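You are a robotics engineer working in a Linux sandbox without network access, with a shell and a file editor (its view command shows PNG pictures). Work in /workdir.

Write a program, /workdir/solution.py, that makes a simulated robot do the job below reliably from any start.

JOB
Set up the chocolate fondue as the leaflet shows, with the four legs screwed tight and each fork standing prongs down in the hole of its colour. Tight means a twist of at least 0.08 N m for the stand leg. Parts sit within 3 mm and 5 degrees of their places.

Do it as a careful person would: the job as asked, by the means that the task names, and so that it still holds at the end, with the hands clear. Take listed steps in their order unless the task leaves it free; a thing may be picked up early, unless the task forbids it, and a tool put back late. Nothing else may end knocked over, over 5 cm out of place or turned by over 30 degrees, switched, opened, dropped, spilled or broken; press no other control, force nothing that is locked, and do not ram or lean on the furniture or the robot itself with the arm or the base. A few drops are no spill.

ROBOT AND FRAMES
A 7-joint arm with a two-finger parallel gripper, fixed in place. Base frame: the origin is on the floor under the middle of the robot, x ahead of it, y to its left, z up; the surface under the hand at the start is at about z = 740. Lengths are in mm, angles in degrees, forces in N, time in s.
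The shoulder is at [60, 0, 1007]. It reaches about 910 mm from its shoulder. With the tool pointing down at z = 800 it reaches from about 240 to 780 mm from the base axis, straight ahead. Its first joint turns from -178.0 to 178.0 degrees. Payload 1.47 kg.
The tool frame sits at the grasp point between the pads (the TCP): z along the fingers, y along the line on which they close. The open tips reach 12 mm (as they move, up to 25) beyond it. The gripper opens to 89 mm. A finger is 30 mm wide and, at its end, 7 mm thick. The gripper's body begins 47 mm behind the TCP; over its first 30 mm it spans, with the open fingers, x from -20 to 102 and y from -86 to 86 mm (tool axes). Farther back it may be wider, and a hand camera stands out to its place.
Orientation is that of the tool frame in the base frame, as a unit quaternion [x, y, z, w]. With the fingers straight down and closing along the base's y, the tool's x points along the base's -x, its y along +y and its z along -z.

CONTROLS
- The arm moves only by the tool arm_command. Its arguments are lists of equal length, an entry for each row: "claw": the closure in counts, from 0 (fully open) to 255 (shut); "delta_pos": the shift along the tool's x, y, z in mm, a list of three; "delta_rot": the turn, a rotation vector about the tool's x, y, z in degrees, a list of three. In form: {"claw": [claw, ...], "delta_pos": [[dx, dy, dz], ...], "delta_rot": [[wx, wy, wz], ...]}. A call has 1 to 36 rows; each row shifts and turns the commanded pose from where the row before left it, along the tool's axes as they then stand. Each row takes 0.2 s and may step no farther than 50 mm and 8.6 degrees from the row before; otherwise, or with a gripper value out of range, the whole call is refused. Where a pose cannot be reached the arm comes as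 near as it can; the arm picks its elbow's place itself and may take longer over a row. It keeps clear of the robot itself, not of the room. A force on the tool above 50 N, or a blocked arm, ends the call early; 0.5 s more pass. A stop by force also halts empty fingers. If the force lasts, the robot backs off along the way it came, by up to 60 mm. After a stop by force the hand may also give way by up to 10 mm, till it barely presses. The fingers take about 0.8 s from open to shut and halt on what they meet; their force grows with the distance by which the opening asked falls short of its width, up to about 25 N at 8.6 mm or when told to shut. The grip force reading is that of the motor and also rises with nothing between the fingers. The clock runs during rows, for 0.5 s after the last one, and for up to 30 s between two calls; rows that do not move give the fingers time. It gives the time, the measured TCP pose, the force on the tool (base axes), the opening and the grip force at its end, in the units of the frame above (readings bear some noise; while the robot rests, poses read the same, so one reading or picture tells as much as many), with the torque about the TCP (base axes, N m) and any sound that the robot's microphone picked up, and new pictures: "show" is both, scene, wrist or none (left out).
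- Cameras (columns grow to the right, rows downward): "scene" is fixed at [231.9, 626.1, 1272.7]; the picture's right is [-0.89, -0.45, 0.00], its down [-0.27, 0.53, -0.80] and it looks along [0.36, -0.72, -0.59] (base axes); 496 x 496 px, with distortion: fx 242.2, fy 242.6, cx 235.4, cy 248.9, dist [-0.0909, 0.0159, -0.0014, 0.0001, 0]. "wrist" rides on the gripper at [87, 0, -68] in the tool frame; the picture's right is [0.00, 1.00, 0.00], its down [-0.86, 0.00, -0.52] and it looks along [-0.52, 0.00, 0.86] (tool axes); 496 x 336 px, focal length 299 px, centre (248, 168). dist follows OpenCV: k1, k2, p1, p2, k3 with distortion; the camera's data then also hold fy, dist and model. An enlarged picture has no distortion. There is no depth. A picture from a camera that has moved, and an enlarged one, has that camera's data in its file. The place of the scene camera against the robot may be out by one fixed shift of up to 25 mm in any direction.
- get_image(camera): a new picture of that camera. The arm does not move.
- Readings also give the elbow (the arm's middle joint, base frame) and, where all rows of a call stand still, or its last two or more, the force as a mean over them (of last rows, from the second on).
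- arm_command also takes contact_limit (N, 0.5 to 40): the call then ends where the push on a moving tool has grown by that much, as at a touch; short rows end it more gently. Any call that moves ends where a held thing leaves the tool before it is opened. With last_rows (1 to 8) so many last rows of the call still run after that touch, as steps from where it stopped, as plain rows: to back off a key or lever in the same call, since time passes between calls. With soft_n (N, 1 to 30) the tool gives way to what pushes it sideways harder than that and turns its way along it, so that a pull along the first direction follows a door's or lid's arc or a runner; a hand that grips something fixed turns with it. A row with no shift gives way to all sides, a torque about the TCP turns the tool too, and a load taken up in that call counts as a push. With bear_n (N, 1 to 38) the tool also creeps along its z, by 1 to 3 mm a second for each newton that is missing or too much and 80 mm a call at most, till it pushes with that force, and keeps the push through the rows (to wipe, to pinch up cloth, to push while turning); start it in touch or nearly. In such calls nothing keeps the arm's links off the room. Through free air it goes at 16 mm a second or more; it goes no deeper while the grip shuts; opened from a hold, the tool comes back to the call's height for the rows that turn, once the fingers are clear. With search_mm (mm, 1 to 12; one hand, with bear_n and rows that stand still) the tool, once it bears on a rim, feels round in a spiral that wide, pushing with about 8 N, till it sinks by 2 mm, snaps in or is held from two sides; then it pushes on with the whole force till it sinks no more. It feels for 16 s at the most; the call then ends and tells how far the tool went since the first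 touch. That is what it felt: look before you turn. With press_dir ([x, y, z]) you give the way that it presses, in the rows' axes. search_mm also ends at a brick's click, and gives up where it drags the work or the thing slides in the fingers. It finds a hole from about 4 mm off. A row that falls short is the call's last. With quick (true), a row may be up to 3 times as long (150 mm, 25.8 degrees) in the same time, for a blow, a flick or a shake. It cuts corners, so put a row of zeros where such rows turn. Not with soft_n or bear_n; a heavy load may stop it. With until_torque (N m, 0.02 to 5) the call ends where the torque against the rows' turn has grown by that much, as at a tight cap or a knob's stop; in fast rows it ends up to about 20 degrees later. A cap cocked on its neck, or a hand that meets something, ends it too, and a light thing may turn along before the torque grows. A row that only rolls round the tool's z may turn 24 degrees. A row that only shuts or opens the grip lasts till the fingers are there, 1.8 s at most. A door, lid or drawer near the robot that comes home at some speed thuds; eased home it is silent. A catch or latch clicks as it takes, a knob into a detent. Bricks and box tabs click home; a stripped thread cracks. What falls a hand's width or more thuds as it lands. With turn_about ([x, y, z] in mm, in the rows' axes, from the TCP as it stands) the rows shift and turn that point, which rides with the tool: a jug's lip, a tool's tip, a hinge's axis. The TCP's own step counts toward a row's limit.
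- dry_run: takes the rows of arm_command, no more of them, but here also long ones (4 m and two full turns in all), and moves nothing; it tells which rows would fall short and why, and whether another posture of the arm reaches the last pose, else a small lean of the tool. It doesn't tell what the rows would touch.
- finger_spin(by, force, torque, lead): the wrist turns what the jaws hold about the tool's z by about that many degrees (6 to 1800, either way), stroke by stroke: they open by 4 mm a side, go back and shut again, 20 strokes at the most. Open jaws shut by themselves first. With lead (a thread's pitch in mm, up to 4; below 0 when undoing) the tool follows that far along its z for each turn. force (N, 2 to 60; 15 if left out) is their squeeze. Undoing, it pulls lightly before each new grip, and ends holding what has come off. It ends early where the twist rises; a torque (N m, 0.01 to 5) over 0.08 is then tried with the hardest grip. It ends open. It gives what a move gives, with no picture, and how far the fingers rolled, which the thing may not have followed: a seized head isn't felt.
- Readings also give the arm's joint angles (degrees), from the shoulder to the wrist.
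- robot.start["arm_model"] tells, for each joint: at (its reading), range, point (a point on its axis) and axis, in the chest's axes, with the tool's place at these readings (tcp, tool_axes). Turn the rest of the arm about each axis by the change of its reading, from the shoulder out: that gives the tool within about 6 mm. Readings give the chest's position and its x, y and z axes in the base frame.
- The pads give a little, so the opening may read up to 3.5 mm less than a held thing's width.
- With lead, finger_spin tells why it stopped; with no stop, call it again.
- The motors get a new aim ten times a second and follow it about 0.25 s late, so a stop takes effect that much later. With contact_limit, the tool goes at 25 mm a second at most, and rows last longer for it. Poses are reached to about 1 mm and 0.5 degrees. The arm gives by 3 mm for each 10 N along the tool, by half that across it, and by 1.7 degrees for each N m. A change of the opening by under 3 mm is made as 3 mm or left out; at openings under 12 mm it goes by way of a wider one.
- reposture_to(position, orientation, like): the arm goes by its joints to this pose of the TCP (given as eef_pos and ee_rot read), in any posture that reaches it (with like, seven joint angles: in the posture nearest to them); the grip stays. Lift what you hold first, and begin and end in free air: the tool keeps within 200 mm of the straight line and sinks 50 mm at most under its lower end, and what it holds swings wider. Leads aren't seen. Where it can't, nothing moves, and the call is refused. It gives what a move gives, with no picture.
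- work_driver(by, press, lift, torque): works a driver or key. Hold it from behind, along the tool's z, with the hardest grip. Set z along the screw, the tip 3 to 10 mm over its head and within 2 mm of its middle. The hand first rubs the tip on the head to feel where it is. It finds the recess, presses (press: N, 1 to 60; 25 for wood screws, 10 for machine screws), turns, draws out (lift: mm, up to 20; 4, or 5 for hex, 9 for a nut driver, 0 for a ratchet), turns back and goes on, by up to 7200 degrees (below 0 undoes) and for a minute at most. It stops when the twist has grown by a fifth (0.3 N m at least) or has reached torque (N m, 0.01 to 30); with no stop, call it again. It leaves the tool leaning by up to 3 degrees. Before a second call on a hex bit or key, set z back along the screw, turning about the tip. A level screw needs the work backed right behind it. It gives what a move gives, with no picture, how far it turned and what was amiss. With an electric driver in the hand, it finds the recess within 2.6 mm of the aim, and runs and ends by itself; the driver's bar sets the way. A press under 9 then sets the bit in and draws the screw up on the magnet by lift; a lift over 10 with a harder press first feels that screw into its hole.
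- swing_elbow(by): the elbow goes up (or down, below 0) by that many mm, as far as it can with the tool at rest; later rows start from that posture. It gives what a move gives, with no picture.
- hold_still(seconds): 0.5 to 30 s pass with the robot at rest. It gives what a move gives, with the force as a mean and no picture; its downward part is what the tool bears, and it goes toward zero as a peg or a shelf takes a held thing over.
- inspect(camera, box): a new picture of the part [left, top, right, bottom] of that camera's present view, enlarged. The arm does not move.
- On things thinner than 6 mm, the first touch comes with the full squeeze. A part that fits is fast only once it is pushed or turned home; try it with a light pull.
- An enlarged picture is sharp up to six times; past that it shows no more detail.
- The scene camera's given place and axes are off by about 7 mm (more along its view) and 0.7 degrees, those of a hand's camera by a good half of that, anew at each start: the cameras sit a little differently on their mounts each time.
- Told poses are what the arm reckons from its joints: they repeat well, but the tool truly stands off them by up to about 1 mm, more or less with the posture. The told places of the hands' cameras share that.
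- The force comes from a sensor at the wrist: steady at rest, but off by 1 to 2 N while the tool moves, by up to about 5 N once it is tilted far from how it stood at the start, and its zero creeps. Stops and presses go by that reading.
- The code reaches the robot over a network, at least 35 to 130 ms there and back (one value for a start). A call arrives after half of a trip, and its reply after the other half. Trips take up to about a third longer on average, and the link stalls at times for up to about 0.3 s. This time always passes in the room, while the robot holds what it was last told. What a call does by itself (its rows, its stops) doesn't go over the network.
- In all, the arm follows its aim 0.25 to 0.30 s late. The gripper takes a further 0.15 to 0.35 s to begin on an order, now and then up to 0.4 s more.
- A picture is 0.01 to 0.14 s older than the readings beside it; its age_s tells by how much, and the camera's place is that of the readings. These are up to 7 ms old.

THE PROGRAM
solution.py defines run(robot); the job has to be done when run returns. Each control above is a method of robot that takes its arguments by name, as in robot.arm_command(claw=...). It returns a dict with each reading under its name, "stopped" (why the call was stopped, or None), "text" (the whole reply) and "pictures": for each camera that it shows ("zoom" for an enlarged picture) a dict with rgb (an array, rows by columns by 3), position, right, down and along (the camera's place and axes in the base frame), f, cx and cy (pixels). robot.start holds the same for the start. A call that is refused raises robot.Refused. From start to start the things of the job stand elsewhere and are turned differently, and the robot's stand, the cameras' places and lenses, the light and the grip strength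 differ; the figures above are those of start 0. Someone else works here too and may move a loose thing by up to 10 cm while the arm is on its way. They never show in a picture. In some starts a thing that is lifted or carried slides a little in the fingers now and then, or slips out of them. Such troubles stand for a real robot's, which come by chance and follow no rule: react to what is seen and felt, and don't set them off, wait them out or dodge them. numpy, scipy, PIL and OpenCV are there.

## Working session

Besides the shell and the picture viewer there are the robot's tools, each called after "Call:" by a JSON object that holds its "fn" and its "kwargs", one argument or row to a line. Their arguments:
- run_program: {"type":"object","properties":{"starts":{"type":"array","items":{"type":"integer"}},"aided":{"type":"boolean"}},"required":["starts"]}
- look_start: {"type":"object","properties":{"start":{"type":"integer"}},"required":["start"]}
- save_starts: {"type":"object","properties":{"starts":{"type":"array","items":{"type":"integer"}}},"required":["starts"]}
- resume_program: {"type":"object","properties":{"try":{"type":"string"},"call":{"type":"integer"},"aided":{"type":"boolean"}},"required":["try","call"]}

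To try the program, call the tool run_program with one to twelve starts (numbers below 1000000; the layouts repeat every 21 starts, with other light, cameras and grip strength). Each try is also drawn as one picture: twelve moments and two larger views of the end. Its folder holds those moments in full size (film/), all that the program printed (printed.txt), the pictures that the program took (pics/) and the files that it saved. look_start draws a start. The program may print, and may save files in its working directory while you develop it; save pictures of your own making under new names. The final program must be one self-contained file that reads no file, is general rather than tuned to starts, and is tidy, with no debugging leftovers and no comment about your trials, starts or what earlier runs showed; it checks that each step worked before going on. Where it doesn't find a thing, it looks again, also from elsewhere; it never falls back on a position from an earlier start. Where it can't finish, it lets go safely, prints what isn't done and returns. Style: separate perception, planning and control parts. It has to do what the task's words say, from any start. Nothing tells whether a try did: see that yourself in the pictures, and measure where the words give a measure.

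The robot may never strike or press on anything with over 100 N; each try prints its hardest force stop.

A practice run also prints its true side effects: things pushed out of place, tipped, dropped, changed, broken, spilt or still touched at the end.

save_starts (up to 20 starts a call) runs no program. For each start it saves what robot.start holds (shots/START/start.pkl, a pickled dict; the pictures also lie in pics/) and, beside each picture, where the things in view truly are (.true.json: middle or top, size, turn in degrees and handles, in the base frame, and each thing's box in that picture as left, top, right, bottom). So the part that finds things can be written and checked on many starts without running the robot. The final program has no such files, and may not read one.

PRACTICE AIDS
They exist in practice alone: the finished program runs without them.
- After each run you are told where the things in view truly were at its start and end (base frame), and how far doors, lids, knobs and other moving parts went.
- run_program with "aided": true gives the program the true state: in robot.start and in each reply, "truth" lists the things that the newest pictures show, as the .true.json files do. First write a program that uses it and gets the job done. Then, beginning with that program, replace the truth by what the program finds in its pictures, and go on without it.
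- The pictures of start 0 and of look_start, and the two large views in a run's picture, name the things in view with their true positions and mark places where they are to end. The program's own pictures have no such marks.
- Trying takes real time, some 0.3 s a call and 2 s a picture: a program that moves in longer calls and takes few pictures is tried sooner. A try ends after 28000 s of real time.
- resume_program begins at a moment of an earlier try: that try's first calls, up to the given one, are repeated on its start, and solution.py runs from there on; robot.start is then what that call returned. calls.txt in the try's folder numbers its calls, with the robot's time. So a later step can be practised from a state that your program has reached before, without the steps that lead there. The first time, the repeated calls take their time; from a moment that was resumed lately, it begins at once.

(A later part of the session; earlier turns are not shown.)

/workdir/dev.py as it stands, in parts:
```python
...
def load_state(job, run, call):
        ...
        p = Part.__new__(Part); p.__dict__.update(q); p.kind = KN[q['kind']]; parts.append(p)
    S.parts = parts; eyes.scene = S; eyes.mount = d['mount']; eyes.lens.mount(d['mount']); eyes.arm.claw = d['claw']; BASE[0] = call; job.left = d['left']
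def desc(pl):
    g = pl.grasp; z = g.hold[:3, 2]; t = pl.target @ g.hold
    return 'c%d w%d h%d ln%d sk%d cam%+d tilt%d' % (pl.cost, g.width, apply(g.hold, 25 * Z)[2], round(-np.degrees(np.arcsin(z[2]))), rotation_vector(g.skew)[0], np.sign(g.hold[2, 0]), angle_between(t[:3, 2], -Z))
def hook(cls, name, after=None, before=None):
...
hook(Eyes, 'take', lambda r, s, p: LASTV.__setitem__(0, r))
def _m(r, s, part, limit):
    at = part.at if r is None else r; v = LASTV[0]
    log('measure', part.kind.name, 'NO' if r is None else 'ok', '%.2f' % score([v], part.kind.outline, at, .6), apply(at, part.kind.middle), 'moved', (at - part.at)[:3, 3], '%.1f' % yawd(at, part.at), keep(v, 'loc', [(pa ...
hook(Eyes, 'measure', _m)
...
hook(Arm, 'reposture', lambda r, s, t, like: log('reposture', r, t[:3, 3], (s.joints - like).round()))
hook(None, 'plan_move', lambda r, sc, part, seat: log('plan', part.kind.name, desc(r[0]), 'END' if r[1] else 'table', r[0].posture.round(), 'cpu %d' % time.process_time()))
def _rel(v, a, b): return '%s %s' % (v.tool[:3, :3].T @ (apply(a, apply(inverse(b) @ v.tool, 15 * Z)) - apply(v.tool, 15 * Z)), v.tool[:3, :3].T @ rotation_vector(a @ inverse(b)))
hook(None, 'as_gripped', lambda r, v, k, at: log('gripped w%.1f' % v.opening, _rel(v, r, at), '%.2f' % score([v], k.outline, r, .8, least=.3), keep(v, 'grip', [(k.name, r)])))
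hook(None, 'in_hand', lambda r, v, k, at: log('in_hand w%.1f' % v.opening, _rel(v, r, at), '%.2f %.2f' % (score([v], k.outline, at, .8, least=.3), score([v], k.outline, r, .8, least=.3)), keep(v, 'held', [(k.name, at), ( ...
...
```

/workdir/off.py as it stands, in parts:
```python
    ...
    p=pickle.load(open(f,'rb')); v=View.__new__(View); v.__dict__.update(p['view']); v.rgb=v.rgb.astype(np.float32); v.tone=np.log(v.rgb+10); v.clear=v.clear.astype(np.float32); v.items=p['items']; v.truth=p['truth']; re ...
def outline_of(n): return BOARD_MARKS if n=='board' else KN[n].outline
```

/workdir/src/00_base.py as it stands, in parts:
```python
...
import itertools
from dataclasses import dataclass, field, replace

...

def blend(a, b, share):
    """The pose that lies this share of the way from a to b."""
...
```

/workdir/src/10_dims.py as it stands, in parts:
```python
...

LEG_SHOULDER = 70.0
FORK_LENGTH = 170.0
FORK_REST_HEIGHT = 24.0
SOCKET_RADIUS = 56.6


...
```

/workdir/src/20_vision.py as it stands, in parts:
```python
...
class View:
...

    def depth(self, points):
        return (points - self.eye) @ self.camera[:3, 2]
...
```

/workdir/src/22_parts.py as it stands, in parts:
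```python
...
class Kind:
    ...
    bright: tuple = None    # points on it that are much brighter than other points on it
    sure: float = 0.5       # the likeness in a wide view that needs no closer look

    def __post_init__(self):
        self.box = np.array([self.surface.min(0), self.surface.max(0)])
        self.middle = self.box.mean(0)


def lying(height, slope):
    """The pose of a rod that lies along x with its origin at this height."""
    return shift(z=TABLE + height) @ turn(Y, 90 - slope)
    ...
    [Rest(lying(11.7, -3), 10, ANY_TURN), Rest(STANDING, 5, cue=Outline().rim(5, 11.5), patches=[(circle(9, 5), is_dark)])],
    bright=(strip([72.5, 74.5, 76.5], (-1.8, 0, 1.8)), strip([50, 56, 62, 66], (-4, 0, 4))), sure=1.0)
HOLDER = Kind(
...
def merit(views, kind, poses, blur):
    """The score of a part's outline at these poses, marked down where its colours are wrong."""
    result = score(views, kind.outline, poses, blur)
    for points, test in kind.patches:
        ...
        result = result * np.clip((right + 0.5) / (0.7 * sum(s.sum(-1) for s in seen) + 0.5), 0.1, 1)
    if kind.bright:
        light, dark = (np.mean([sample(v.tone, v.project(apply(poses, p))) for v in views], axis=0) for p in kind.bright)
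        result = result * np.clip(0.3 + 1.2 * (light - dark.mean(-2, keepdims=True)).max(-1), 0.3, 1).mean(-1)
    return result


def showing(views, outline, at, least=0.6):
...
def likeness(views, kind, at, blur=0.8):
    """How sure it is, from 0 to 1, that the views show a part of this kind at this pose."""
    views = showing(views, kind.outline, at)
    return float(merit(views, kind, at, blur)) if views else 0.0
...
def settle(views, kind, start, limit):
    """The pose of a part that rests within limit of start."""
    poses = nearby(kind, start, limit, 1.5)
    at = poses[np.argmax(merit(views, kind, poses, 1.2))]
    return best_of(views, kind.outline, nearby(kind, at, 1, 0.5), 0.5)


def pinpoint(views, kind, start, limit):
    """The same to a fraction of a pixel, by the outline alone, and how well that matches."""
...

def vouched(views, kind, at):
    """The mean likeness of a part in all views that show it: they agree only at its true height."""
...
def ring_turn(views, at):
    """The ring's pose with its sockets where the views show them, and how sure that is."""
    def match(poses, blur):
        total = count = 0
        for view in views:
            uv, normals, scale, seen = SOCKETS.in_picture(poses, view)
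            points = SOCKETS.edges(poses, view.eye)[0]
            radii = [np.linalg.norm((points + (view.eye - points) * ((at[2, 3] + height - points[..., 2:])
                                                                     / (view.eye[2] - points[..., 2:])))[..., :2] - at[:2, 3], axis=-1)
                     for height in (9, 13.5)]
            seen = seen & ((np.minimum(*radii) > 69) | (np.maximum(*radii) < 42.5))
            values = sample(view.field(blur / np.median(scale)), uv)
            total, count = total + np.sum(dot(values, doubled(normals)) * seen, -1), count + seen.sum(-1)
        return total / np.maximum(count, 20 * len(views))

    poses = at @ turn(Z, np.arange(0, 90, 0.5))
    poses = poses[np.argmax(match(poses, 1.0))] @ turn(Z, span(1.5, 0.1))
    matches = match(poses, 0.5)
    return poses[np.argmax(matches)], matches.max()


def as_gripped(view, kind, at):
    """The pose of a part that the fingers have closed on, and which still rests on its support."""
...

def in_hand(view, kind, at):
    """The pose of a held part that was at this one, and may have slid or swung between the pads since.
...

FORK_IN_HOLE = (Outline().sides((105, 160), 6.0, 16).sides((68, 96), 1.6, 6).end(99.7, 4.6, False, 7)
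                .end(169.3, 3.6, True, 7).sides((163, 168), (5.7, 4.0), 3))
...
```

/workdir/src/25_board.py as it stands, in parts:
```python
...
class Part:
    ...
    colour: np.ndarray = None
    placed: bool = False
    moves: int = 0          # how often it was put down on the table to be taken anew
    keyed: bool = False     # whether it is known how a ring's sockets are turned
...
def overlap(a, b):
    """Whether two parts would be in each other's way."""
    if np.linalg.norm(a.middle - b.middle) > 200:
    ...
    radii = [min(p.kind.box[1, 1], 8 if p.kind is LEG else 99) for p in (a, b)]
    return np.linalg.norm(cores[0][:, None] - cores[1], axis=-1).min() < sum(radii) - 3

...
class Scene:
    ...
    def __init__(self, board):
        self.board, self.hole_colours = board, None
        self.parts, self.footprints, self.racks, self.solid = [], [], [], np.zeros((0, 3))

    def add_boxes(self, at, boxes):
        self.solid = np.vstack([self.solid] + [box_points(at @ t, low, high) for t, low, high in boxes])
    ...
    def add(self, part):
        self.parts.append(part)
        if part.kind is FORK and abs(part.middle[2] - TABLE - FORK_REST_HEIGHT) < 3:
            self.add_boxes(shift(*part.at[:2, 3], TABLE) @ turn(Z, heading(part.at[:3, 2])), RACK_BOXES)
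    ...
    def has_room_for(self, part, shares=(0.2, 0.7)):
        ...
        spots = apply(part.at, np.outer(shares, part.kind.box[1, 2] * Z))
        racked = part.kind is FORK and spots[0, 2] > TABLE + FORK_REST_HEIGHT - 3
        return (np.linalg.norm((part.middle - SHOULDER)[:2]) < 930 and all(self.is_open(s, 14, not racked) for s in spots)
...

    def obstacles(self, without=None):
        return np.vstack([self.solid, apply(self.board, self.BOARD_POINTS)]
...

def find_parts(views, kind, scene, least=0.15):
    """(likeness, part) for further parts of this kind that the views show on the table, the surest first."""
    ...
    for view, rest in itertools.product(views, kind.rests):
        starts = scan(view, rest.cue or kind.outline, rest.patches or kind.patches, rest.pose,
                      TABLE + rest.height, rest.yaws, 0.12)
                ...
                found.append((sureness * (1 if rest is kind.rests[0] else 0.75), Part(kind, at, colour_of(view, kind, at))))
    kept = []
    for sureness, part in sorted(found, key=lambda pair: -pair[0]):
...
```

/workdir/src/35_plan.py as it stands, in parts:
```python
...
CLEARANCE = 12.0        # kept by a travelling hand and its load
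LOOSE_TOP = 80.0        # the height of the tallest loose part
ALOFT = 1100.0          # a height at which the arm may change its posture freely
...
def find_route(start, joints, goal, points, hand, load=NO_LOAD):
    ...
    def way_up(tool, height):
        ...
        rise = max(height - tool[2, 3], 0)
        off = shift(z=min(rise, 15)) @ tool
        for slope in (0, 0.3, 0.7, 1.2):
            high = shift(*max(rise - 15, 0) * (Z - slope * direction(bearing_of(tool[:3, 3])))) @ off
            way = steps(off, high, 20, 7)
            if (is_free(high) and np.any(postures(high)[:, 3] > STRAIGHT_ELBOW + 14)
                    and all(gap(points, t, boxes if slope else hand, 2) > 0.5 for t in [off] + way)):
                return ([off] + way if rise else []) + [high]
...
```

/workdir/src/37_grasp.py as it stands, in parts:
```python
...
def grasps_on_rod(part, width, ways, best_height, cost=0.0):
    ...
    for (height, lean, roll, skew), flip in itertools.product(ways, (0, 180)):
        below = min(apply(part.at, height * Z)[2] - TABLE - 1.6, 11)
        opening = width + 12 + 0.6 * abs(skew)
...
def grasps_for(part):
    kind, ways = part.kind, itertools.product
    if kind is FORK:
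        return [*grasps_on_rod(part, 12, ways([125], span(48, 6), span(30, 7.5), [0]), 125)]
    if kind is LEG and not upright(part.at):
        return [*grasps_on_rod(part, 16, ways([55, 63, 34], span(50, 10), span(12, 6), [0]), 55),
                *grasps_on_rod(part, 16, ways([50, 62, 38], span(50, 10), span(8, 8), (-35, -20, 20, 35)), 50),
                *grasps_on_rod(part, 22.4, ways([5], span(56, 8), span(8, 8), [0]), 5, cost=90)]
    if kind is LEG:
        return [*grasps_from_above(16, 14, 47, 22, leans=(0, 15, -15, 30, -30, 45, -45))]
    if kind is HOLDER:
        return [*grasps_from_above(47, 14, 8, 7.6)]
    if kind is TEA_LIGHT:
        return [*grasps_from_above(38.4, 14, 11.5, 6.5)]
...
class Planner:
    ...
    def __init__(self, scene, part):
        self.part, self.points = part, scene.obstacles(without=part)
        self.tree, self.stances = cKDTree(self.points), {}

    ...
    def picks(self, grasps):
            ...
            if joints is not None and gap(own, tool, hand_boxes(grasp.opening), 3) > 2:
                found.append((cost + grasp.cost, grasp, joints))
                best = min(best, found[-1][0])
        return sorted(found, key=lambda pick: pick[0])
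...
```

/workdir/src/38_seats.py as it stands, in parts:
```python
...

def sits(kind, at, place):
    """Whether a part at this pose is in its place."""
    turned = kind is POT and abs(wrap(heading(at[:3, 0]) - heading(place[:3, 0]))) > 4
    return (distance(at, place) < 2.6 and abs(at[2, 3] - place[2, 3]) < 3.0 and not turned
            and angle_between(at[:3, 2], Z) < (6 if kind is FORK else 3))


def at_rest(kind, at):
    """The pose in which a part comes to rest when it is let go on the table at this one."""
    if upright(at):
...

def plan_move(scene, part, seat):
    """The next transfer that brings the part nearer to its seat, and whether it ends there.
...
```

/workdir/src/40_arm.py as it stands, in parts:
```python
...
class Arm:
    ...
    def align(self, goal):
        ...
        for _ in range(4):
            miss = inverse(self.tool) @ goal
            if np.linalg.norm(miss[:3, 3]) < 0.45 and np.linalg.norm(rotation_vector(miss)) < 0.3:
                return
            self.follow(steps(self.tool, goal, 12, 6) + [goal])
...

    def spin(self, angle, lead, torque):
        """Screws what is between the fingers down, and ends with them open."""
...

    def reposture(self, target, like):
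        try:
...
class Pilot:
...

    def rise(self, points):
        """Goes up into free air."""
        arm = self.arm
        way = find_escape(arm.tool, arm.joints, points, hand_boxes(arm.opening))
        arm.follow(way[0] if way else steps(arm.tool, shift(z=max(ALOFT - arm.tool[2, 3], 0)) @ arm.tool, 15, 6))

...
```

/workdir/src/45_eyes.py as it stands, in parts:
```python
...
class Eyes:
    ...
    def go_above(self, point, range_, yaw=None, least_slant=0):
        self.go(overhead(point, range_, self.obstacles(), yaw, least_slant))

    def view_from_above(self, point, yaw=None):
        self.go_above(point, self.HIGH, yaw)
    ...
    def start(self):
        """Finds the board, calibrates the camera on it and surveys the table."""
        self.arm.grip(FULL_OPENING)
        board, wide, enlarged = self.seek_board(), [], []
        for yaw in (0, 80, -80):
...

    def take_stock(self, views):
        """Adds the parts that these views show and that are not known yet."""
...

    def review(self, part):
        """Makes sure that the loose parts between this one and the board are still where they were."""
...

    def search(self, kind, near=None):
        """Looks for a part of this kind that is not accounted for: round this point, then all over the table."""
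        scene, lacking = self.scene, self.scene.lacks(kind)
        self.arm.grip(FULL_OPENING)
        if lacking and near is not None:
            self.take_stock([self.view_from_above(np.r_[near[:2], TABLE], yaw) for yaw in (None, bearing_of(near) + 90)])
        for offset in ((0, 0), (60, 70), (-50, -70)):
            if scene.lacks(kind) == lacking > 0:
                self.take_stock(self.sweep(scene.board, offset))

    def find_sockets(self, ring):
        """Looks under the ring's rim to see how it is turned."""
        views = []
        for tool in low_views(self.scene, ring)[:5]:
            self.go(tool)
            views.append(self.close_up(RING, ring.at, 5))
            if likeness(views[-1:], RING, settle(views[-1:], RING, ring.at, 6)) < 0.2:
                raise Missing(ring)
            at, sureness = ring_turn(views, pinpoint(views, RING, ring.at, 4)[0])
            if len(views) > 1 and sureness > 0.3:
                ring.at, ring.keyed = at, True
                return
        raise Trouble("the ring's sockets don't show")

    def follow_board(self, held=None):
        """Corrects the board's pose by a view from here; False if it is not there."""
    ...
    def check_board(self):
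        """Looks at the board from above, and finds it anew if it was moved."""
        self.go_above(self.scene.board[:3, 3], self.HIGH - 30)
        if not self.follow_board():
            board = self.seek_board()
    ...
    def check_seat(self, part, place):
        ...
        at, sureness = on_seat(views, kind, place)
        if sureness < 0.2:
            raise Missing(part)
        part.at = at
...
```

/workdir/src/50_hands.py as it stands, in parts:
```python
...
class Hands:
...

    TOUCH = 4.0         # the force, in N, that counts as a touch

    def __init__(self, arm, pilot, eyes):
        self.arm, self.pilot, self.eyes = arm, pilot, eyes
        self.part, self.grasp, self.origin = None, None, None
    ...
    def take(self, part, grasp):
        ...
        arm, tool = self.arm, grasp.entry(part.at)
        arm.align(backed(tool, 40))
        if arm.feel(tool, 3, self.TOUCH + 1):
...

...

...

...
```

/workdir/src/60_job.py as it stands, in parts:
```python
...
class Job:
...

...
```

```bash
cd /workdir && cat > /tmp/p1.py <<'E'
from ed import *
# --- vision
sub('20_vision.py','''    def depth(self, points):''','''    def cover(self, points):
        """The same for a thing of any shape, with points all over its surface."""
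        marks = np.zeros_like(self.clear)
        uv = self.project(points[self.depth(points) > 15]).round().astype(int)
        uv = uv[np.all((uv >= 0) & (uv < marks.shape[::-1]), axis=1)]
        marks[uv[:, 1], uv[:, 0]] = 1
        size = 2 * round(2.2 * self.f / max(np.median(self.depth(points)), 50)) + 1
        self.clear *= 1 - cv2.dilate(marks, cv2.getStructuringElement(cv2.MORPH_ELLIPSE, (size, size)))

    def depth(self, points):''')
# --- parts
sub('22_parts.py','''that needs no closer look

''','''that needs no closer look
    on_end: Outline = None  # its outline when it stands upright, if more of it shows then

''')
sub('22_parts.py','''        self.middle = self.box.mean(0)
''','''        self.middle = self.box.mean(0)

    def outline_at(self, poses):
        return self.on_end if self.on_end and upright(poses.reshape(-1, 4, 4)[0]) else self.outline
''')
sub('22_parts.py','(-4, 0, 4))), sure=1.0)','''(-4, 0, 4))), sure=1.0,
    on_end=Outline().sides((1.5, 8), 11.25, 3).sides((16, 68), 7.82, 10).end(0, 11.25, False, 7).end(9, 11.25, False, 9)
    .rim(70.2, 7.82, 24).rim(77.9, 3.35, 12).rim(79.5, 1.8, 8))''')
s=open('src/22_parts.py').read()
s=s.replace('result = score(views, kind.outline, poses, blur)','result = score(views, kind.outline_at(poses), poses, blur)')
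s=s.replace('views = showing(views, kind.outline, at)','views = showing(views, kind.outline_at(at), at)')
s=s.replace('return best_of(views, kind.outline, nearby(kind, at, 1, 0.5), 0.5)','return best_of(views, kind.outline_at(at), nearby(kind, at, 1, 0.5), 0.5)')
i=s.index('def pinpoint('); j=s.index('def vouched(')
s=s[:i]+s[i:j].replace('kind.outline','outline').replace('    poses = nearby(kind, start, limit, 1.5)','    outline, poses = kind.outline_at(start), nearby(kind, start, limit, 1.5)')+s[j:]
open('src/22_parts.py','w').write(s)
between('22_parts.py','    if kind.bright:','    return result','''    if kind.bright:
        light, dark = (np.mean([sample(v.tone, v.project(apply(poses, p))) for v in views], axis=0) for p in kind.bright)
        hidden = ~np.any([v.sees(v.project(apply(poses, kind.bright[0]))) for v in views], axis=0)
        brighter = np.clip(0.3 + 1.2 * (light - dark.mean(-2, keepdims=True)).max(-1), 0.3, 1)
        result = result * np.where(hidden, 0.75, brighter).mean(-1)
''')
between('22_parts.py','def as_gripped(','def in_hand(','''def between_pads(view):
    """A frame between the pads, with x downward and z along the line on which they close."""
    return frame(view.tool[:3, 1], -Z, apply(view.tool, 15 * Z))


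def as_gripped(view, kind, at):
    """The pose of a part that the fingers have closed on, and which still rests on its support."""
    outline, poses = kind.outline_at(at), around(at, span(3, 0.75), span(3, 0.75))
    near = poses[np.argmax(score([view], outline, poses, 1.0, least=0.3) * (1 - 0.03 * distance(poses, at)))]
    return fit([view], outline, near, [1, 1, 0, 0, 0, 0.5 * (not upright(at))], reaches=(1.5, 1, 0.7))


''')
between('22_parts.py','    def match(poses, blur):\n        return score([view], kind.outline, poses, blur, least=0.3)','FORK_IN_HOLE = ','''    def match(poses, blur):
        return score([view], outline, poses, blur, least=0.3)

    def best(downs, acrosses, swings, spread):
        down, across, swing = grid(downs, acrosses, swings)
        poses = pads @ shift(down, across) @ turn(Z, swing) @ inverse(pads) @ at
        doubt = 0.006 * np.abs(down) + 0.02 * np.abs(across) + 0.008 * np.abs(swing)
        return fit([view], outline, poses[np.argmax(match(poses, 1.2) * (1 - doubt))], spread, pads, (2, 1.5, 1, 0.7))

    pads = frame(view.tool[:3, 1], -Z, apply(view.tool, 15 * Z))
    outline, sag = kind.outline_at(at), {LEG: 0.3, FORK: 0.3, POT: 1.0}.get(kind, 0)
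    crept = best(np.arange(-1, 4.1, 1), [0], [0], [1, 0, 1, 0, sag, 0])
    slid = best(np.arange(-6, 18.1, 1.5), span(9, 1.5), span(16, 2), [1, 0.1, 0.5, 0, sag, 1])
    return slid if match(slid, 0.8) > 1.2 * match(crept, 0.8) + 0.05 else crept


''')
between('22_parts.py','def between_pads(','def as_gripped(','')
between('22_parts.py','    if kind is FORK:\n        x, y, z = grid(span(6, 0.5)',None,'''    if kind is FORK:
        x, y, z = grid(span(6, 0.5), span(6, 0.5), span(6, 2))
        outline, poses, spread = FORK_IN_HOLE, at @ shift(z=z) @ turn(X, x) @ turn(Y, y), [0.3, 0.3, 1, 1, 1, 0]
    else:
        outline, poses, spread = kind.outline_at(at), shift(*grid(span(5, 1), span(5, 1), span(8, 1))) @ at, [1, 1, 1, 1, 1, kind is POT]
    found = best_of(views, outline, poses, 1.0)
    if kind is POT:
        found = best_of(views, outline, found @ turn(Z, span(30, 0.5)), 1.0)
    found = fit(views, outline, found, spread, reaches=(2, 1.2, 0.8))
    return found, float(score(views, outline, found, 0.8))
''')
# --- scene
sub('25_board.py','''    placed: bool = False
''','''    floor: float = TABLE    # the height of what it rests on while it is loose
    placed: bool = False
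''')
sub('25_board.py','''[], [], [], np.zeros((0, 3))
''','''[], [], [], np.zeros((0, 3))
        self.failed_grasps = []
''')
sub('25_board.py','if part.kind is FORK and abs(part.middle[2] - TABLE - FORK_REST_HEIGHT) < 3:','if part.kind is FORK and abs(part.middle[2] - part.floor - FORK_REST_HEIGHT) < 3:')
between('25_board.py','        racked = part.kind is FORK','    def obstacles(','''        if part.floor > TABLE:
            supported = np.all(np.abs(apply(inverse(self.board), spots)[:, :2]) < BOARD_HALF)
        else:
            racked = part.kind is FORK and spots[0, 2] > TABLE + FORK_REST_HEIGHT - 3
            supported = all(self.is_open(spot, 6, not racked) for spot in spots)
        return (supported and np.linalg.norm((part.middle - SHOULDER)[:2]) < 930
                and not any(overlap(part, other) for other in self.parts))

''')
between('25_board.py','def find_parts(','    kept = []','''def find_parts(views, kind, scene, floors=(TABLE,), least=0.15):
    """(likeness, part) for further parts of this kind that the views show resting at these heights, the surest first."""
    found = []
    for view, rest, floor in itertools.product(views, kind.rests, floors):
        if floor > TABLE and rest.pose is IN_RACK:
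            continue
        starts = scan(view, rest.cue or kind.outline, rest.patches or kind.patches, shift(z=floor - TABLE) @ rest.pose,
                      floor + rest.height, rest.yaws, 0.12)
        for start in [at for at in starts if scene.has_room_for(Part(kind, at, floor=floor), [0.7])][:3 + 2 * kind.count]:
            at = first_guess([view], kind, start)
            if merit([view], kind, at, 1.2) > 0.6 * least:
                at = settle([view], kind, at, 1.5)
                sureness = vouched(views, kind, at) if kind is FORK else likeness([view], kind, at)
                usual = rest is kind.rests[0] and floor == TABLE
                found.append((sureness * (1 if usual else 0.75), Part(kind, at, colour_of(view, kind, at), floor)))
''')
# --- planning
between('35_plan.py','        off = shift(z=min(rise, 15)) @ tool','            way = steps(off, high','''        off = shift(z=min(rise, LIFT_OFF)) @ tool
        for slope in (0, 0.3, 0.7, 1.2):
            high = shift(*max(rise - LIFT_OFF, 0) * (Z - slope * direction(bearing_of(tool[:3, 3])))) @ off
''')
sub('35_plan.py','for t in [off] + way)):','for t in way)):')
sub('35_plan.py','LOOSE_TOP = 80.0 ','LIFT_OFF = 18.0         # how far it goes straight up at least\nLOOSE_TOP = 80.0 ')
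sub('37_grasp.py','height * Z)[2] - TABLE - 1.6, 11)','height * Z)[2] - part.floor - 1.6, 11)')
sub('37_grasp.py','self.tree, self.stances = cKDTree(self.points), {}','self.tree, self.stances, self.failed = cKDTree(self.points), {}, scene.failed_grasps')
sub('37_grasp.py','''                found.append((cost + grasp.cost, grasp, joints))
''','''                cost += sum(40 for other in self.failed if is_near(tool, other, 15, 20))
                found.append((cost + grasp.cost, grasp, joints))
''')
sub('00_base.py','def blend(','''def is_near(a, b, length, angle):
    miss = inverse(a) @ b
    return np.linalg.norm(miss[:3, 3]) < length and np.linalg.norm(rotation_vector(miss)) < angle


def blend(''')
between('38_seats.py','def sits(','def at_rest(','''def sits(kind, at, place):
    """Whether a part at this pose is in its place. A fork may lean in its hole."""
    height, lean = (9, 7) if kind is FORK else (3, 3)
    turned = kind is POT and abs(wrap(heading(at[:3, 0]) - heading(place[:3, 0]))) > 3.5
    return (distance(at, place) < 2.6 and abs(at[2, 3] - place[2, 3]) < height and not turned
            and angle_between(at[:3, 2], Z) < lean)


''')
between('38_seats.py','def plan_move(',None,'''def plan_aside(scene, part):
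    """A transfer that puts the part down within easy reach; None if there is none."""
    planner, grasps, places = Planner(scene, part), grasps_for(part), easy_places(scene, part)
    return (planner.transfer(grasps, places, TABLE_RISE, limit=240)
            or planner.transfer(grasps + odd_grasps(part), places, TABLE_RISE))


def plan_move(scene, part, seat):
    """The next transfer that brings the part nearer to its seat, if there is one, and whether it ends there.

    A leg that lies is first stood up, to be taken along its axis. A part that can be taken only
    awkwardly, or not so that it goes into its seat, is first put down within easy reach.
    """
    planner, grasps = Planner(scene, part), grasps_for(part)
    ends = part.kind is not LEG or upright(part.at)
    if ends:
        onward = ([grasp for grasp in grasps if part.kind is not LEG or grasp.cost == 0], seat.targets(scene), seat.rise)
    else:
        onward = (grasps, standing_places(scene, part), TABLE_RISE)
    plan = planner.transfer(*onward, limit=130 + 100 * part.moves)
    aside = None if plan else plan_aside(scene, part)
    return (aside, False) if aside else (plan or planner.transfer(*onward), ends)


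def nearest_blocker(scene, part):
    """The loose part that is most likely to be in the way of this one; None if all are well clear of it."""
    others = [other for other in scene.parts if not (other is part or other.placed or other.kind is FORK)]
    gaps = [cKDTree(other.points).query(part.points[::5])[0].min() - 0.5 * other.kind.box[1, 2] + 40 * other.moves
            for other in others]
    return others[np.argmin(gaps)] if others and min(gaps) < 90 else None
''')
# --- arm
sub('40_arm.py','''            miss = inverse(self.tool) @ goal
            if np.linalg.norm(miss[:3, 3]) < 0.45 and np.linalg.norm(rotation_vector(miss)) < 0.3:
''','''            if is_near(self.tool, goal, 0.45, 0.3):
''')
between('40_arm.py','    def spin(','    def reposture(','''    def spin(self, angle, torque):
        """Screws what is between the fingers down or, below 0, up; returns how far they rolled."""
        reply = self.note(self.robot.finger_spin(by=angle, lead=float(np.sign(angle)) * THREAD_PITCH, torque=torque))
        self.claw = claw_for(self.opening)
        return abs(reply["fingers rolled"])

''')
sub('10_dims.py','LEG_SHOULDER = 70.0\n','LEG_SHOULDER = 70.0\nTHREAD_PITCH = 1.0\n')
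sub('10_dims.py','SOCKET_RADIUS = 56.6\n','')
sub('10_dims.py','FORK_LENGTH = 170.0\n','')
sub('40_arm.py','    def rise(self, points):','    def rise(self, points, load=NO_LOAD):')
sub('40_arm.py','points, hand_boxes(arm.opening))\n        arm.follow(way[0]','points, np.concatenate([hand_boxes(arm.opening), load]))\n        arm.follow(way[0]')
# --- eyes
sub('45_eyes.py','''yaw, least_slant))
''','''yaw, least_slant))
        self.arm.grip(FULL_OPENING)
''')
sub('45_eyes.py','''        self.arm.grip(FULL_OPENING)
        board, wide''','''        board, wide''')
between('45_eyes.py','    def take_stock(','    def review(','''    def take_stock(self, views, floors=(TABLE,)):
        """Adds the parts that these views show resting at these heights, and that are not known yet."""
        scene = self.scene
        for kind in filter(scene.lacks, KINDS):
            for view, part in itertools.product(views, scene.parts):
                view.cover(part.points)
            for sureness, part in find_parts(views, kind, scene, floors)[:scene.lacks(kind) + 3]:
                if (scene.lacks(kind) and scene.has_room_for(part)
                        and (sureness > kind.sure or self.confirm(part, 0.2) and scene.has_room_for(part))):
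                    scene.add(part)

    def close_up(self, kind, at, margin):
        return self.zoom(apply(at, kind.surface[::9]), margin)

    def measure(self, part, limit, least=-1.0):
        """The pose of a part that rests within limit of where it is thought to be.

        None if its outline is not there, or if it has less than this likeness.
        """
        kind = part.kind
        view = self.close_up(kind, part.at, limit + 8)
        for other in self.scene.parts:
            if other is not part and not upright(part.at):
                view.cover(other.points)
        at, match = pinpoint([view], kind, part.at, limit)
        if kind is LEG and not upright(at):
            reversed_ = pinpoint([view], kind, around(at, [0], [0], [180], 37 * Z)[0], 6)
            at, match = max((at, match), reversed_, key=lambda pair: pair[1])
        return at if match > 0.3 and likeness([view], kind, at) > least else None

    def locate(self, part, limit, least=-1.0):
        """Corrects the part's pose by what is seen from here; False if it is not there."""
        at = self.measure(part, limit, least)
        if at is not None:
            part.at = at
        return at is not None

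    def confirm(self, part, least=-1.0):
        """Whether a closer look shows the part; its pose is corrected by it."""
        self.go_above(part.middle, self.HIGH - 40, least_slant=16 * (part.kind is LEG and upright(part.at)))
        return self.locate(part, 6, least)

''')
between('45_eyes.py','    def search(','    def follow_board(','''    def search(self, kind, near=None):
        """Looks for a part of this kind that is not accounted for: round this point, then all over the table."""
        scene, lacking, floors = self.scene, self.scene.lacks(kind), (TABLE, TABLE + BOARD_TOP)
        if lacking and near is not None:
            near = np.r_[near[:2], TABLE]
            self.take_stock([self.view_from_above(near, yaw) for yaw in (None, bearing_of(near) + 90)], floors)
        for offset in ((0, 0), (100, 70), (-50, -70)):
            if scene.lacks(kind) == lacking > 0:
                self.take_stock(self.sweep(scene.board, offset), floors)

    def find_sockets(self, ring):
        """Looks under the ring's rim to see how it is turned."""
        views, at, sureness = [], None, 0
        for tool in low_views(self.scene, ring)[:5]:
            if len(views) < 2 or sureness < 0.3:
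                self.go(tool)
                views.append(self.close_up(RING, ring.at, 5))
                at, sureness = ring_turn(views, pinpoint(views, RING, ring.at, 4)[0])
        if sureness < 0.15:
            raise Trouble("the ring's sockets don't show")
        ring.at, ring.keyed = at, True

''')
sub('45_eyes.py','''        self.go_above(self.scene.board[:3, 3], self.HIGH - 30)
        if not self''','''        self.go_above(self.scene.board[:3, 3], self.HIGH - 30)
        if not self''')
sub('45_eyes.py','        if sureness < 0.2:\n            raise Missing(part)','        if sureness < 0.25:\n            raise Missing(part)')
# --- hands
sub('50_hands.py','''        arm.align(backed(tool, 40))
''','''        self.scene.failed_grasps.append(tool)
        arm.align(backed(tool, 40))
''')
sub('50_hands.py','''        self.check_grip()
        view = self.eyes.close_up(part.kind, self.held_at, 12)''','''        self.check_grip()
        self.scene.failed_grasps.pop()
        view = self.eyes.close_up(part.kind, self.held_at, 12)''')
between('50_hands.py','        for target in choices():','    def lower(','''        for lifted in (False, True):
            if lifted:
                self.pilot.rise(planner.points, load_boxes(self.part.kind, self.grasp.hold))
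            for target in choices():
                carried = planner.carry(self.grasp, arm.tool, arm.joints, target, rise)
                if carried:
                    arm.follow(carried[0])
                    self.check_grip()
                    return target
        raise Trouble(f"the {self.part.kind.name} can't be put down as it is held")

''')
between('50_hands.py','    def let_go(',None,'''    def open(self):
        self.arm.grip(self.grasp.width + RELEASE)
        self.part = self.grasp = None

    def let_go(self):
        self.open()
        self.arm.line(backed(self.arm.tool, APPROACH))

    def put_down(self, planned=None):
        """Puts the held part on the table: as planned, or else within easy reach or where it was."""
        part = self.part
        target = self.bring(easy_places(self.scene, part) + [self.origin], TABLE_RISE, planned)
        self.gauge()
        self.lower(target, 5)
        if distance(target, self.origin) < 1 and angle_between(target[:3, 2], self.origin[:3, 2]) < 1:
            part.at = self.origin
        else:
            part.at, part.floor = at_rest(part.kind, self.held_at), TABLE
        self.let_go()

    def set_down(self):
        """Lowers the held part straight down till it bears on something."""
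        self.arm.feel(shift(z=TABLE - self.arm.tool[2, 3]) @ self.arm.tool, 3, self.TOUCH)

    def insert(self, seat, planned):
        """Lowers the held part into its seat, and returns the pose that it is to have there."""
        scene, arm = self.scene, self.arm
        target = self.bring(seat.targets(scene), seat.rise, planned)
        turned = inverse(seat.place(scene)) @ target
        for along, yaw in seat.probes:
            self.gauge()
            if seat.kind is not FORK and not self.eyes.follow_board(self.part):
                raise Trouble("the board is not where it was")
            offset = along * unit(np.cross(arm.tool[:3, 1], Z))
            target = seat.place(scene) @ turned
            height = self.lower(shift(*offset) @ target @ turn(Z, yaw), seat.rise - 10)
            if height > seat.play or seat.kind is LEG:
                arm.settle_in(5, 4)
                self.check_grip()
                height = self.held_at[2, 3] - target[2, 3]
            if -7 < height < seat.play:
                return shift(z=-seat.drop) @ target
            arm.line(shift(z=seat.rise - height) @ arm.tool)
        raise Trouble(f"the {seat.name} does not go in")

    def screw_down(self, place):
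        """Screws the held leg, which stands on its stud, down till it is tight. A leg that binds is taken off again."""
        arm, rolled = self.arm, 0
        for angle in (360, 1800, 1800):
            rolled += arm.spin(angle, self.TIGHT)
            if arm.stopped and "nothing" in arm.stopped:
                raise Trouble("the leg left the fingers")
            if arm.stopped and rolled > self.LEAST_TURN:
                return
            if arm.stopped:
                break
            arm.align(shift(*(place - arm.tool)[:2, 3]) @ frame(-Z, arm.tool[:3, 0], arm.tool[:3, 3]))
        arm.spin(-1800, 2 * self.TIGHT)
        arm.grip(0)
        self.note_hold(shift(*(arm.tool - place)[:2, 3], STUD_TOP - BOARD_TOP - 2) @ place)
        raise Trouble("the leg does not screw down")
''')
sub('50_hands.py','''counts as a touch
''','''counts as a touch
    TIGHT = 0.16        # the twist, in N m, to which a leg is screwed
    LEAST_TURN = 900.0  # a leg that gets tight before it has turned so far is not on its thread
''')
between('60_job.py','    def run(self):',None,'''    def run(self):
        self.eyes.start()
        for seat in 2 * SEATS:
            needed = [other.name for other in SEATS if other.kind in self.NEEDS.get(seat.kind, [])]
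            if seat.name in self.left and not any(name in self.left for name in needed):
                self.fill(seat)

    def fill(self, seat):
        for _ in range(self.ATTEMPTS):
            try:
                self.install(self.choose(seat), seat)
                del self.left[seat.name]
                return
            except Trouble as trouble:
                self.left[seat.name] = str(trouble)
                self.recover(trouble)

    def choose(self, seat):
        """The loose part that is to go into this seat."""
        for searched in (False, True):
            if searched:
                self.eyes.search(seat.kind)
            parts = self.scene.loose(seat.kind)
            if seat.kind is FORK:
                parts = [fork for fork in [fork_for(seat.hole, parts, self.scene.hole_colours)] if fork]
            if parts:
                return min(parts, key=lambda part: (part.floor == TABLE, not upright(part.at),
                                                    np.linalg.norm(part.middle - SHOULDER)))
        for pot in self.scene.loose(POT):
            if not pot.moves:
                self.put_aside(pot)
        raise Trouble(f"no {seat.kind.name} was found")

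    def install(self, part, seat):
        """Moves the part, by way of the table if need be, into its seat."""
        self.eyes.review(part)
        for _ in range(8):
            if part.kind is RING and not part.keyed:
                self.eyes.find_sockets(part)
            plan, ends = plan_move(self.scene, part, seat)
            if plan is None:
                self.put_aside(nearest_blocker(self.scene, part))
            elif self.hands.approach(part, plan):
                self.hands.take(part, plan.grasp)
                if ends:
                    return self.seat(part, seat, plan.target)
                self.put_down(part, plan.target)
        raise Trouble(f"the {part.kind.name} can't be taken so that it goes in")

    def put_aside(self, part):
        """Moves a part that is in the way of another."""
        plan = part and plan_aside(self.scene, part)
        if not plan:
            raise Trouble("there is no room to take it")
        if self.hands.approach(part, plan):
            self.hands.take(part, plan.grasp)
            self.put_down(part, plan.target)

    def put_down(self, part, target=None):
        self.hands.put_down(target)
        part.moves += part.kind is not LEG or not upright(part.at)
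        if not self.eyes.confirm(part):
            raise Missing(part)

    def seat(self, part, seat, target):
        """Puts the held part into its seat, lets go and checks that it sits there."""
        place = self.hands.insert(seat, target)
        if part.kind is LEG:
            self.hands.screw_down(place)
        part.at, part.placed = place, True
        self.hands.let_go()
        if not self.eyes.check_seat(part, place) and part.kind is not LEG:
            part.placed = False
            raise Trouble(f"the {seat.name} does not sit right")

    def recover(self, trouble):
        """Frees the hand, and looks for a part that went missing."""
        hands, scene = self.hands, self.scene
        lost = trouble.part if isinstance(trouble, Missing) else hands.part
        if hands.holds():
            with suppress(Trouble):
                return self.put_down(lost)
        if lost is not None:
            near = hands.held_at[:3, 3] if hands.part else lost.middle
            scene.parts.remove(lost)
            with suppress(Trouble):
                self.clear_hand()
                self.eyes.search(lost.kind, near)

    def clear_hand(self):
        """Sets down what is still held, and goes up into free air."""
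        if self.hands.holds():
            self.hands.set_down()
        if self.hands.part:
            self.hands.open()
        self.pilot.rise(self.eyes.obstacles())


def run(robot):
    job = Job(robot)
    try:
        job.run()
    except (Trouble, robot.Refused) as trouble:
        print(f"Gave up: {trouble}")
    with suppress(Trouble, robot.Refused):
        job.clear_hand()
    for name, reason in job.left.items():
        print(f"Not done: the {name} ({reason})")
''')
sub('00_base.py','from dataclasses','from contextlib import suppress\nfrom dataclasses')
sub('./dev.py',"np.arcsin(z[2])","np.arcsin(np.clip(z[2], -1, 1))")
sub('./dev.py',"def desc(pl):\n","def desc(pl):\n    if pl is None: return 'NONE'\n")
sub('./dev.py',"r[0].posture.round(), 'cpu","r[0] and r[0].posture.round(), 'cpu")
sub('./dev.py',"def _m(r, s, part, limit):","def _m(r, s, part, limit, least=-1):")
sub('./dev.py',"'%.2f' % score([v], part.kind.outline, at, .6),","'%.2f L%.2f' % (score([v], part.kind.outline_at(at), at, .6), likeness([v], part.kind, at)), 'B' * (part.floor > TABLE),")
s=open('dev.py').read().replace('k.outline,','k.outline_at(r),').replace("S.parts = parts; eyes.scene","S.parts = parts; S.failed_grasps = []; eyes.scene"); open('dev.py','w').write(s)
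sub('./off.py',"def outline_of(n): return BOARD_MARKS if n=='board' else KN[n].outline","def outline_of(n,t): return BOARD_MARKS if n=='board' else KN[n].outline_at(t)")
sub('./sv.py',"outline_of(n)","outline_of(n,t)")
sub('./t23.py',"S.parts=parts;","S.parts=parts; S.failed_grasps=[];")
E
python3 /tmp/p1.py && cat > e6.py <<'E'
_run = run
def run(robot):
    global SPY
    SPY = Spy(robot); Job.ATTEMPTS = 4
    hook(Job, 'run', lambda r, j: log('END', {k: v for k, v in j.left.items() if v != 'not begun'}, len(j.left), 'cpu %d' % time.process_time()))
    try: _run(SPY)
    except Exception: log('CRASH', traceback.format_exc()[-900:])
E
python3 build.py dev e6; cat > t34.py <<'E'
from t31 import *
for d in sys.argv[1:]:
    F=sorted(glob.glob('runs/'+d+'/v*_seat.pkl'))
    for a,b in zip(F[::2],F[1::2]):
        V=[kv(a),kv(b)]; n,at=V[0].items[0]
        if n not in ('leg','pot'): continue
        st=at.copy(); st[:3,:3]=turn(Z,heading(at[:3,0]))[:3,:3]
        if n=='leg': st[2,3]=762
        r,s=on_seat(V,KN[n],st); print(d[-3:],n,(r-st)[:3,3].round(1),rotation_vector(r@inverse(st)).round(1),'%.2f'%s,end=' | ')
E
python3 t34.py 018_start{105,107,121,122} | sed 's/  */ /g'
```

```text
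105 leg [-0.5 -0.3 1.7] [ 0.1 0.1 -0. ] 0.67 | 105 leg [-0.3 0.1 0.1] [ 0. -0.1 -0. ] 0.66 | 105 leg [ 0.2 -0.1 1.1] [-0.1 0.3 -0. ] 0.68 | 105 leg [-0.1 -0. 0. ] [-0.2 0.4 0. ] 0.67 | 105 pot [ 0.1 0.1 -0. ] [-0.1 0. -3.7] 0.85 | 107 leg [-0.3 -0.1 -0. ] [-0.1 0. -0. ] 0.70 | 107 leg [-0.2 0.1 -0. ] [0. 0.1 0. ] 0.71 | 107 leg [-0.1 0.1 -0.2] [ 0.1 -0. -0. ] 0.71 | 107 leg [0.1 0.1 0.6] [0.1 0. 0. ] 0.67 | 121 leg [ 0.1 -0. -0.7] [-0.1 -0. -0. ] 0.68 | 122 leg [ 0.1 -0.1 -1.3] [ 0.1 -0.1 0. ] 0.66 | 
```

```bash
cd /workdir && cat > t35.py <<'E'
# replay survey with covering
from t31 import *
for d in sys.argv[1:]:
    V,S0=run_views('runs/'+d); B=S0.board; S=Scene(B); t0=time.time(); line=''
    for f in FIXTURES: S.add_boxes(find_fixture(V,f,B),f.boxes)
    for k in KINDS:
        for v in V:
            for p in S.parts: v.cover(p.points)
        r=find_parts(V,k,S)[:k.count+3]; line+=' %s:'%k.name[-3:]+','.join('%d%s'%(100*s,'' if any(q.kind is k and np.linalg.norm(q.middle-p.middle)<12 for q in S0.parts) else '?') for s,p in r)
        for s,p in r:
            if any(q.kind is k and np.linalg.norm(q.middle-p.middle)<12 for q in S0.parts): S.add(p)
            elif k is LEG: line+=str(p.middle.round())
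    print(d,line,'%ds'%(time.time()-t0),flush=True)
E
export OMP_NUM_THREADS=1 OPENBLAS_NUM_THREADS=1; (python3 t35.py 018_start{110,107} & python3 t35.py 018_start{111,121}; wait)
```

```text
018_start111  pot:67 lid:74 ing:62,17?,15? ish:73,73,69,63,17? der:60,22?,21?,19? ght:87,18?,15? ork:62,59,59,56,54,53,23?,19?,18? leg:52,49,42,37,32?,24?,21?[700.  35. 750.][299. 542. 750.][494. 252. 750.] 28s
018_start110  pot:66,21? lid:71 ing:60,18? ish:71,69,69,69 der:62,23?,18?,18? ght:87,18? ork:58,57,57,55,51,49,31?,26?,19? leg:54,48,34,22?,22?,21?,20?[536. 669. 750.][436. 629. 750.][583. 417. 750.][459.  10. 750.] 28s
018_start107  pot:64 lid:76 ing:64,17? ish:73,72,71,71,22?,15?,15? der:60,21?,20?,19? ght:89,30?,26?,23? ork:59,57,56,56,52,51,18?,16?,16? leg:56,42,42,40,22?,21?,21?[688. 222. 750.][754. 105. 750.][532. 499. 750.] 28s
018_start121  pot:67 lid:73 ing:61,17? ish:73,71,71,62 der:62,21?,16? ght:86,19?,19?,16? ork:59,58,56,53,50,48,23?,22?,17? leg:45,37,33,31,27?,22?,19?[482. 577. 750.][683. 276. 750.][564. 499. 750.] 28s
```

```bash
cd /workdir && python3 - <<'E'
from t31 import *
V,S=run_views('runs/018_start110')
pot=[p for p in S.parts if p.kind is POT][0]; print(pot.at[:3,3])
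V=V[:2]+[kv(glob.glob('runs/018_start110/v%03d*'%n)[0]) for n in (50,63,76,77)]
for v in V: v.cover(pot.points)
rest=LEG.rests[0].pose; c=shift(*-apply(rest,LEG.middle)[:2])@rest
st=shift(668,375)@turn(Z,225)@c
P=around(st,span(20,2),span(12,1),span(20,2),LEG.middle)
at=best_of(V,LEG.outline,P,1.2); print(apply(at,LEG.middle),heading(at[:3,2]))
for v in V:
    a=settle([v],LEG,at,1.5); r=scan(v,LEG.outline,LEG.patches,rest,750,ANY_TURN,.08); d=[np.linalg.norm(apply(t,LEG.middle)-apply(at,LEG.middle)) for t in r]
    print('%.2f %.2f seen %.2f'%(score([v],LEG.outline,a,.8),likeness([v],LEG,a),LEG.outline.in_picture(a,v)[3].mean()),len(r),[(i,int(x)) for i,x in enumerate(d) if x<30])
ims=[]
for v in V:
    uv=v.project(apply(at,LEG.middle)); ims.append(cv2.getRectSubPix(draw(v,[(LEG.outline,at)],gamma=.5,sc=2),(200,200),tuple(map(float,2*uv))))
tile(ims,6)
E
```

```text
[607.11 347.23 740.  ]
[679.31 383.49 749.62] -155.0
0.23 0.17 seen 0.64 125 [(3, 2), (17, 20), (23, 21)]
0.36 0.00 seen 0.60 196 [(6, 5)]
0.28 0.21 seen 0.64 129 [(1, 3), (10, 20), (31, 24)]
0.20 0.15 seen 0.64 142 [(2, 10), (3, 4), (18, 22)]
0.30 0.22 seen 0.63 95 [(1, 4), (2, 17), (4, 18), (17, 20)]
0.25 0.00 seen 0.55 164 [(11, 4), (18, 16)]
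```

View /workdir/v/a.png

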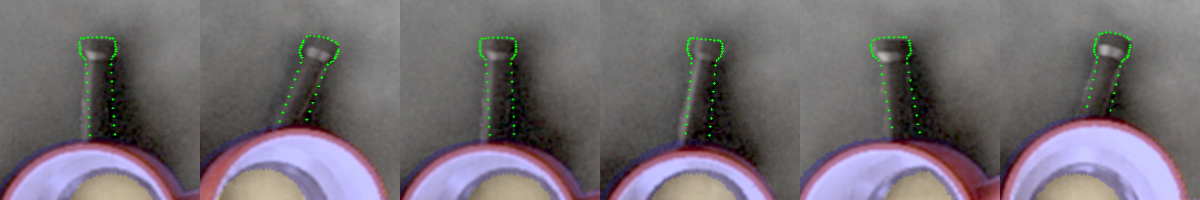

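```bash
cd /workdir && cat > /tmp/p1.py <<'E'
from ed import *
sub('25_board.py','.min() < sum(radii) - 3','.min() < sum(radii) - (14 if max(radii) > 40 else 3)')
sub('25_board.py','"""Whether two parts would be in each other\'s way."""','"""Whether two parts would be in each other\'s way; the large ones overhang their feet."""')
E
python3 /tmp/p1.py; cat > e7.py <<'E'
del SEATS[1:]
E
cat e7.py e6.py > e8.py; python3 build.py dev e8; grep -n "plan_move\|Trouble" ksim.py | head
```

```text
9:        if p is None: raise Trouble('untrackable')
29:                plan,ends=plan_move(S,part,seat); g=plan.grasp; line+=':%d'%plan.cost+'w'*(seat.kind is DISH and g.width<20)
39:                if part.moves>3: raise Trouble('loop')
40:        except Trouble as e:
```

Call:
{"fn": "run_program", "kwargs": {
  "starts": [106,117],
  "aided": true
}}

```text
start 106: the program ran to its end; ended at 407 s after 157 calls; force stops 0; side effects: none; picture: runs/020_start106/film.png
truly, at the start (base frame, mm): fondue board middle [538.0, 344.0, 782.0], turned -46.0 degrees; tea light holder middle [357.0, 166.0, 748.0], turned 67.0 degrees; tea light middle [270.0, 250.0, 749.0], turned 145.0 degrees; pot ring middle [591.0, -7.0, 747.0], turned 36.0 degrees; fondue pot middle [799.0, 185.0, 771.0], turned 140.0 degrees; fondue pot lid middle [477.0, 128.0, 760.0], turned -54.0 degrees; dipping dish middle [375.0, 274.0, 756.0], turned -170.0 degrees; dipping dish middle [312.0, 342.0, 756.0], turned 36.0 degrees; dipping dish middle [223.0, 470.0, 756.0], turned 80.0 degrees; dipping dish middle [102.0, 461.0, 756.0], turned 131.0 degrees; fondue fork middle [341.0, 555.0, 764.0], turned -43.0 degrees; fondue fork middle [257.0, 633.0, 764.0], turned -43.0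 degrees; fondue fork middle [397.0, 504.0, 764.0], turned -43.0 degrees; fondue fork middle [313.0, 581.0, 764.0], turned -43.0 degrees; fondue fork middle [369.0, 530.0, 764.0], turned -43.0 degrees; fondue fork middle [285.0, 607.0, 764.0], turned -43.0 degrees
truly, at the end (base frame, mm): fondue board middle [537.0, 343.0, 782.0], turned -45.0 degrees; tea light holder middle [357.0, 166.0, 748.0], turned 67.0 degrees; tea light middle [270.0, 250.0, 749.0], turned 145.0 degrees; pot ring middle [591.0, -7.0, 747.0], turned 36.0 degrees; fondue pot middle [799.0, 185.0, 771.0], turned 140.0 degrees; fondue pot lid middle [477.0, 128.0, 760.0], turned -54.0 degrees; dipping dish middle [375.0, 274.0, 756.0], turned -170.0 degrees; dipping dish middle [312.0, 342.0, 756.0], turned 36.0 degrees; dipping dish middle [223.0, 470.0, 756.0], turned 80.0 degrees; dipping dish middle [102.0, 461.0, 756.0], turned 131.0 degrees; fondue fork middle [341.0, 555.0, 764.0], turned -43.0 degrees; fondue fork middle [257.0, 633.0, 764.0], turned -43.0 degrees; fondue fork middle [397.0, 504.0, 764.0], turned -43.0 degrees; fondue fork middle [313.0, 581.0, 764.0], turned -43.0 degrees; fondue fork middle [369.0, 530.0, 764.0], turned -43.0 degrees; fondue fork middle [285.0, 607.0, 764.0], turned -43.0 degrees

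start 117: the program ran to its end; ended at 389 s after 155 calls; force stops 0; side effects: none; picture: runs/020_start117/film.png
truly, at the start (base frame, mm): fondue board middle [635.0, -20.0, 782.0], turned -90.0 degrees; tea light holder middle [461.0, 57.0, 748.0], turned 140.0 degrees; tea light middle [472.0, -23.0, 749.0], turned -58.0 degrees; pot ring middle [423.0, -309.0, 747.0], turned -69.0 degrees; fondue pot middle [666.0, -297.0, 771.0], turned 2.0 degrees; fondue pot lid middle [421.0, -130.0, 760.0], turned 74.0 degrees; dipping dish middle [390.0, 171.0, 756.0], turned -82.0 degrees; dipping dish middle [488.0, 214.0, 756.0], turned -180.0 degrees; dipping dish middle [498.0, 323.0, 756.0], turned 167.0 degrees; dipping dish middle [445.0, 419.0, 756.0], turned -172.0 degrees; fondue fork middle [641.0, 298.0, 764.0], turned -85.0 degrees; fondue fork middle [632.0, 411.0, 764.0], turned -85.0 degrees; fondue fork middle [648.0, 222.0, 764.0], turned -85.0 degrees; fondue fork middle [638.0, 336.0, 764.0], turned -85.0 degrees; fondue fork middle [645.0, 260.0, 764.0], turned -85.0 degrees; fondue fork middle [635.0, 373.0, 764.0], turned -85.0 degrees
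truly, at the end (base frame, mm): fondue board middle [634.0, -21.0, 782.0], turned -90.0 degrees; tea light holder middle [461.0, 57.0, 748.0], turned 140.0 degrees; tea light middle [472.0, -23.0, 749.0], turned -58.0 degrees; pot ring middle [423.0, -309.0, 747.0], turned -69.0 degrees; fondue pot middle [666.0, -297.0, 771.0], turned 2.0 degrees; fondue pot lid middle [421.0, -130.0, 760.0], turned 74.0 degrees; dipping dish middle [390.0, 171.0, 756.0], turned -82.0 degrees; dipping dish middle [488.0, 214.0, 756.0], turned -180.0 degrees; dipping dish middle [498.0, 323.0, 756.0], turned 167.0 degrees; dipping dish middle [445.0, 419.0, 756.0], turned -172.0 degrees; fondue fork middle [641.0, 298.0, 764.0], turned -85.0 degrees; fondue fork middle [632.0, 411.0, 764.0], turned -85.0 degrees; fondue fork middle [648.0, 222.0, 764.0], turned -85.0 degrees; fondue fork middle [638.0, 336.0, 764.0], turned -85.0 degrees; fondue fork middle [645.0, 260.0, 764.0], turned -85.0 degrees; fondue fork middle [635.0, 373.0, 764.0], turned -85.0 degrees
```

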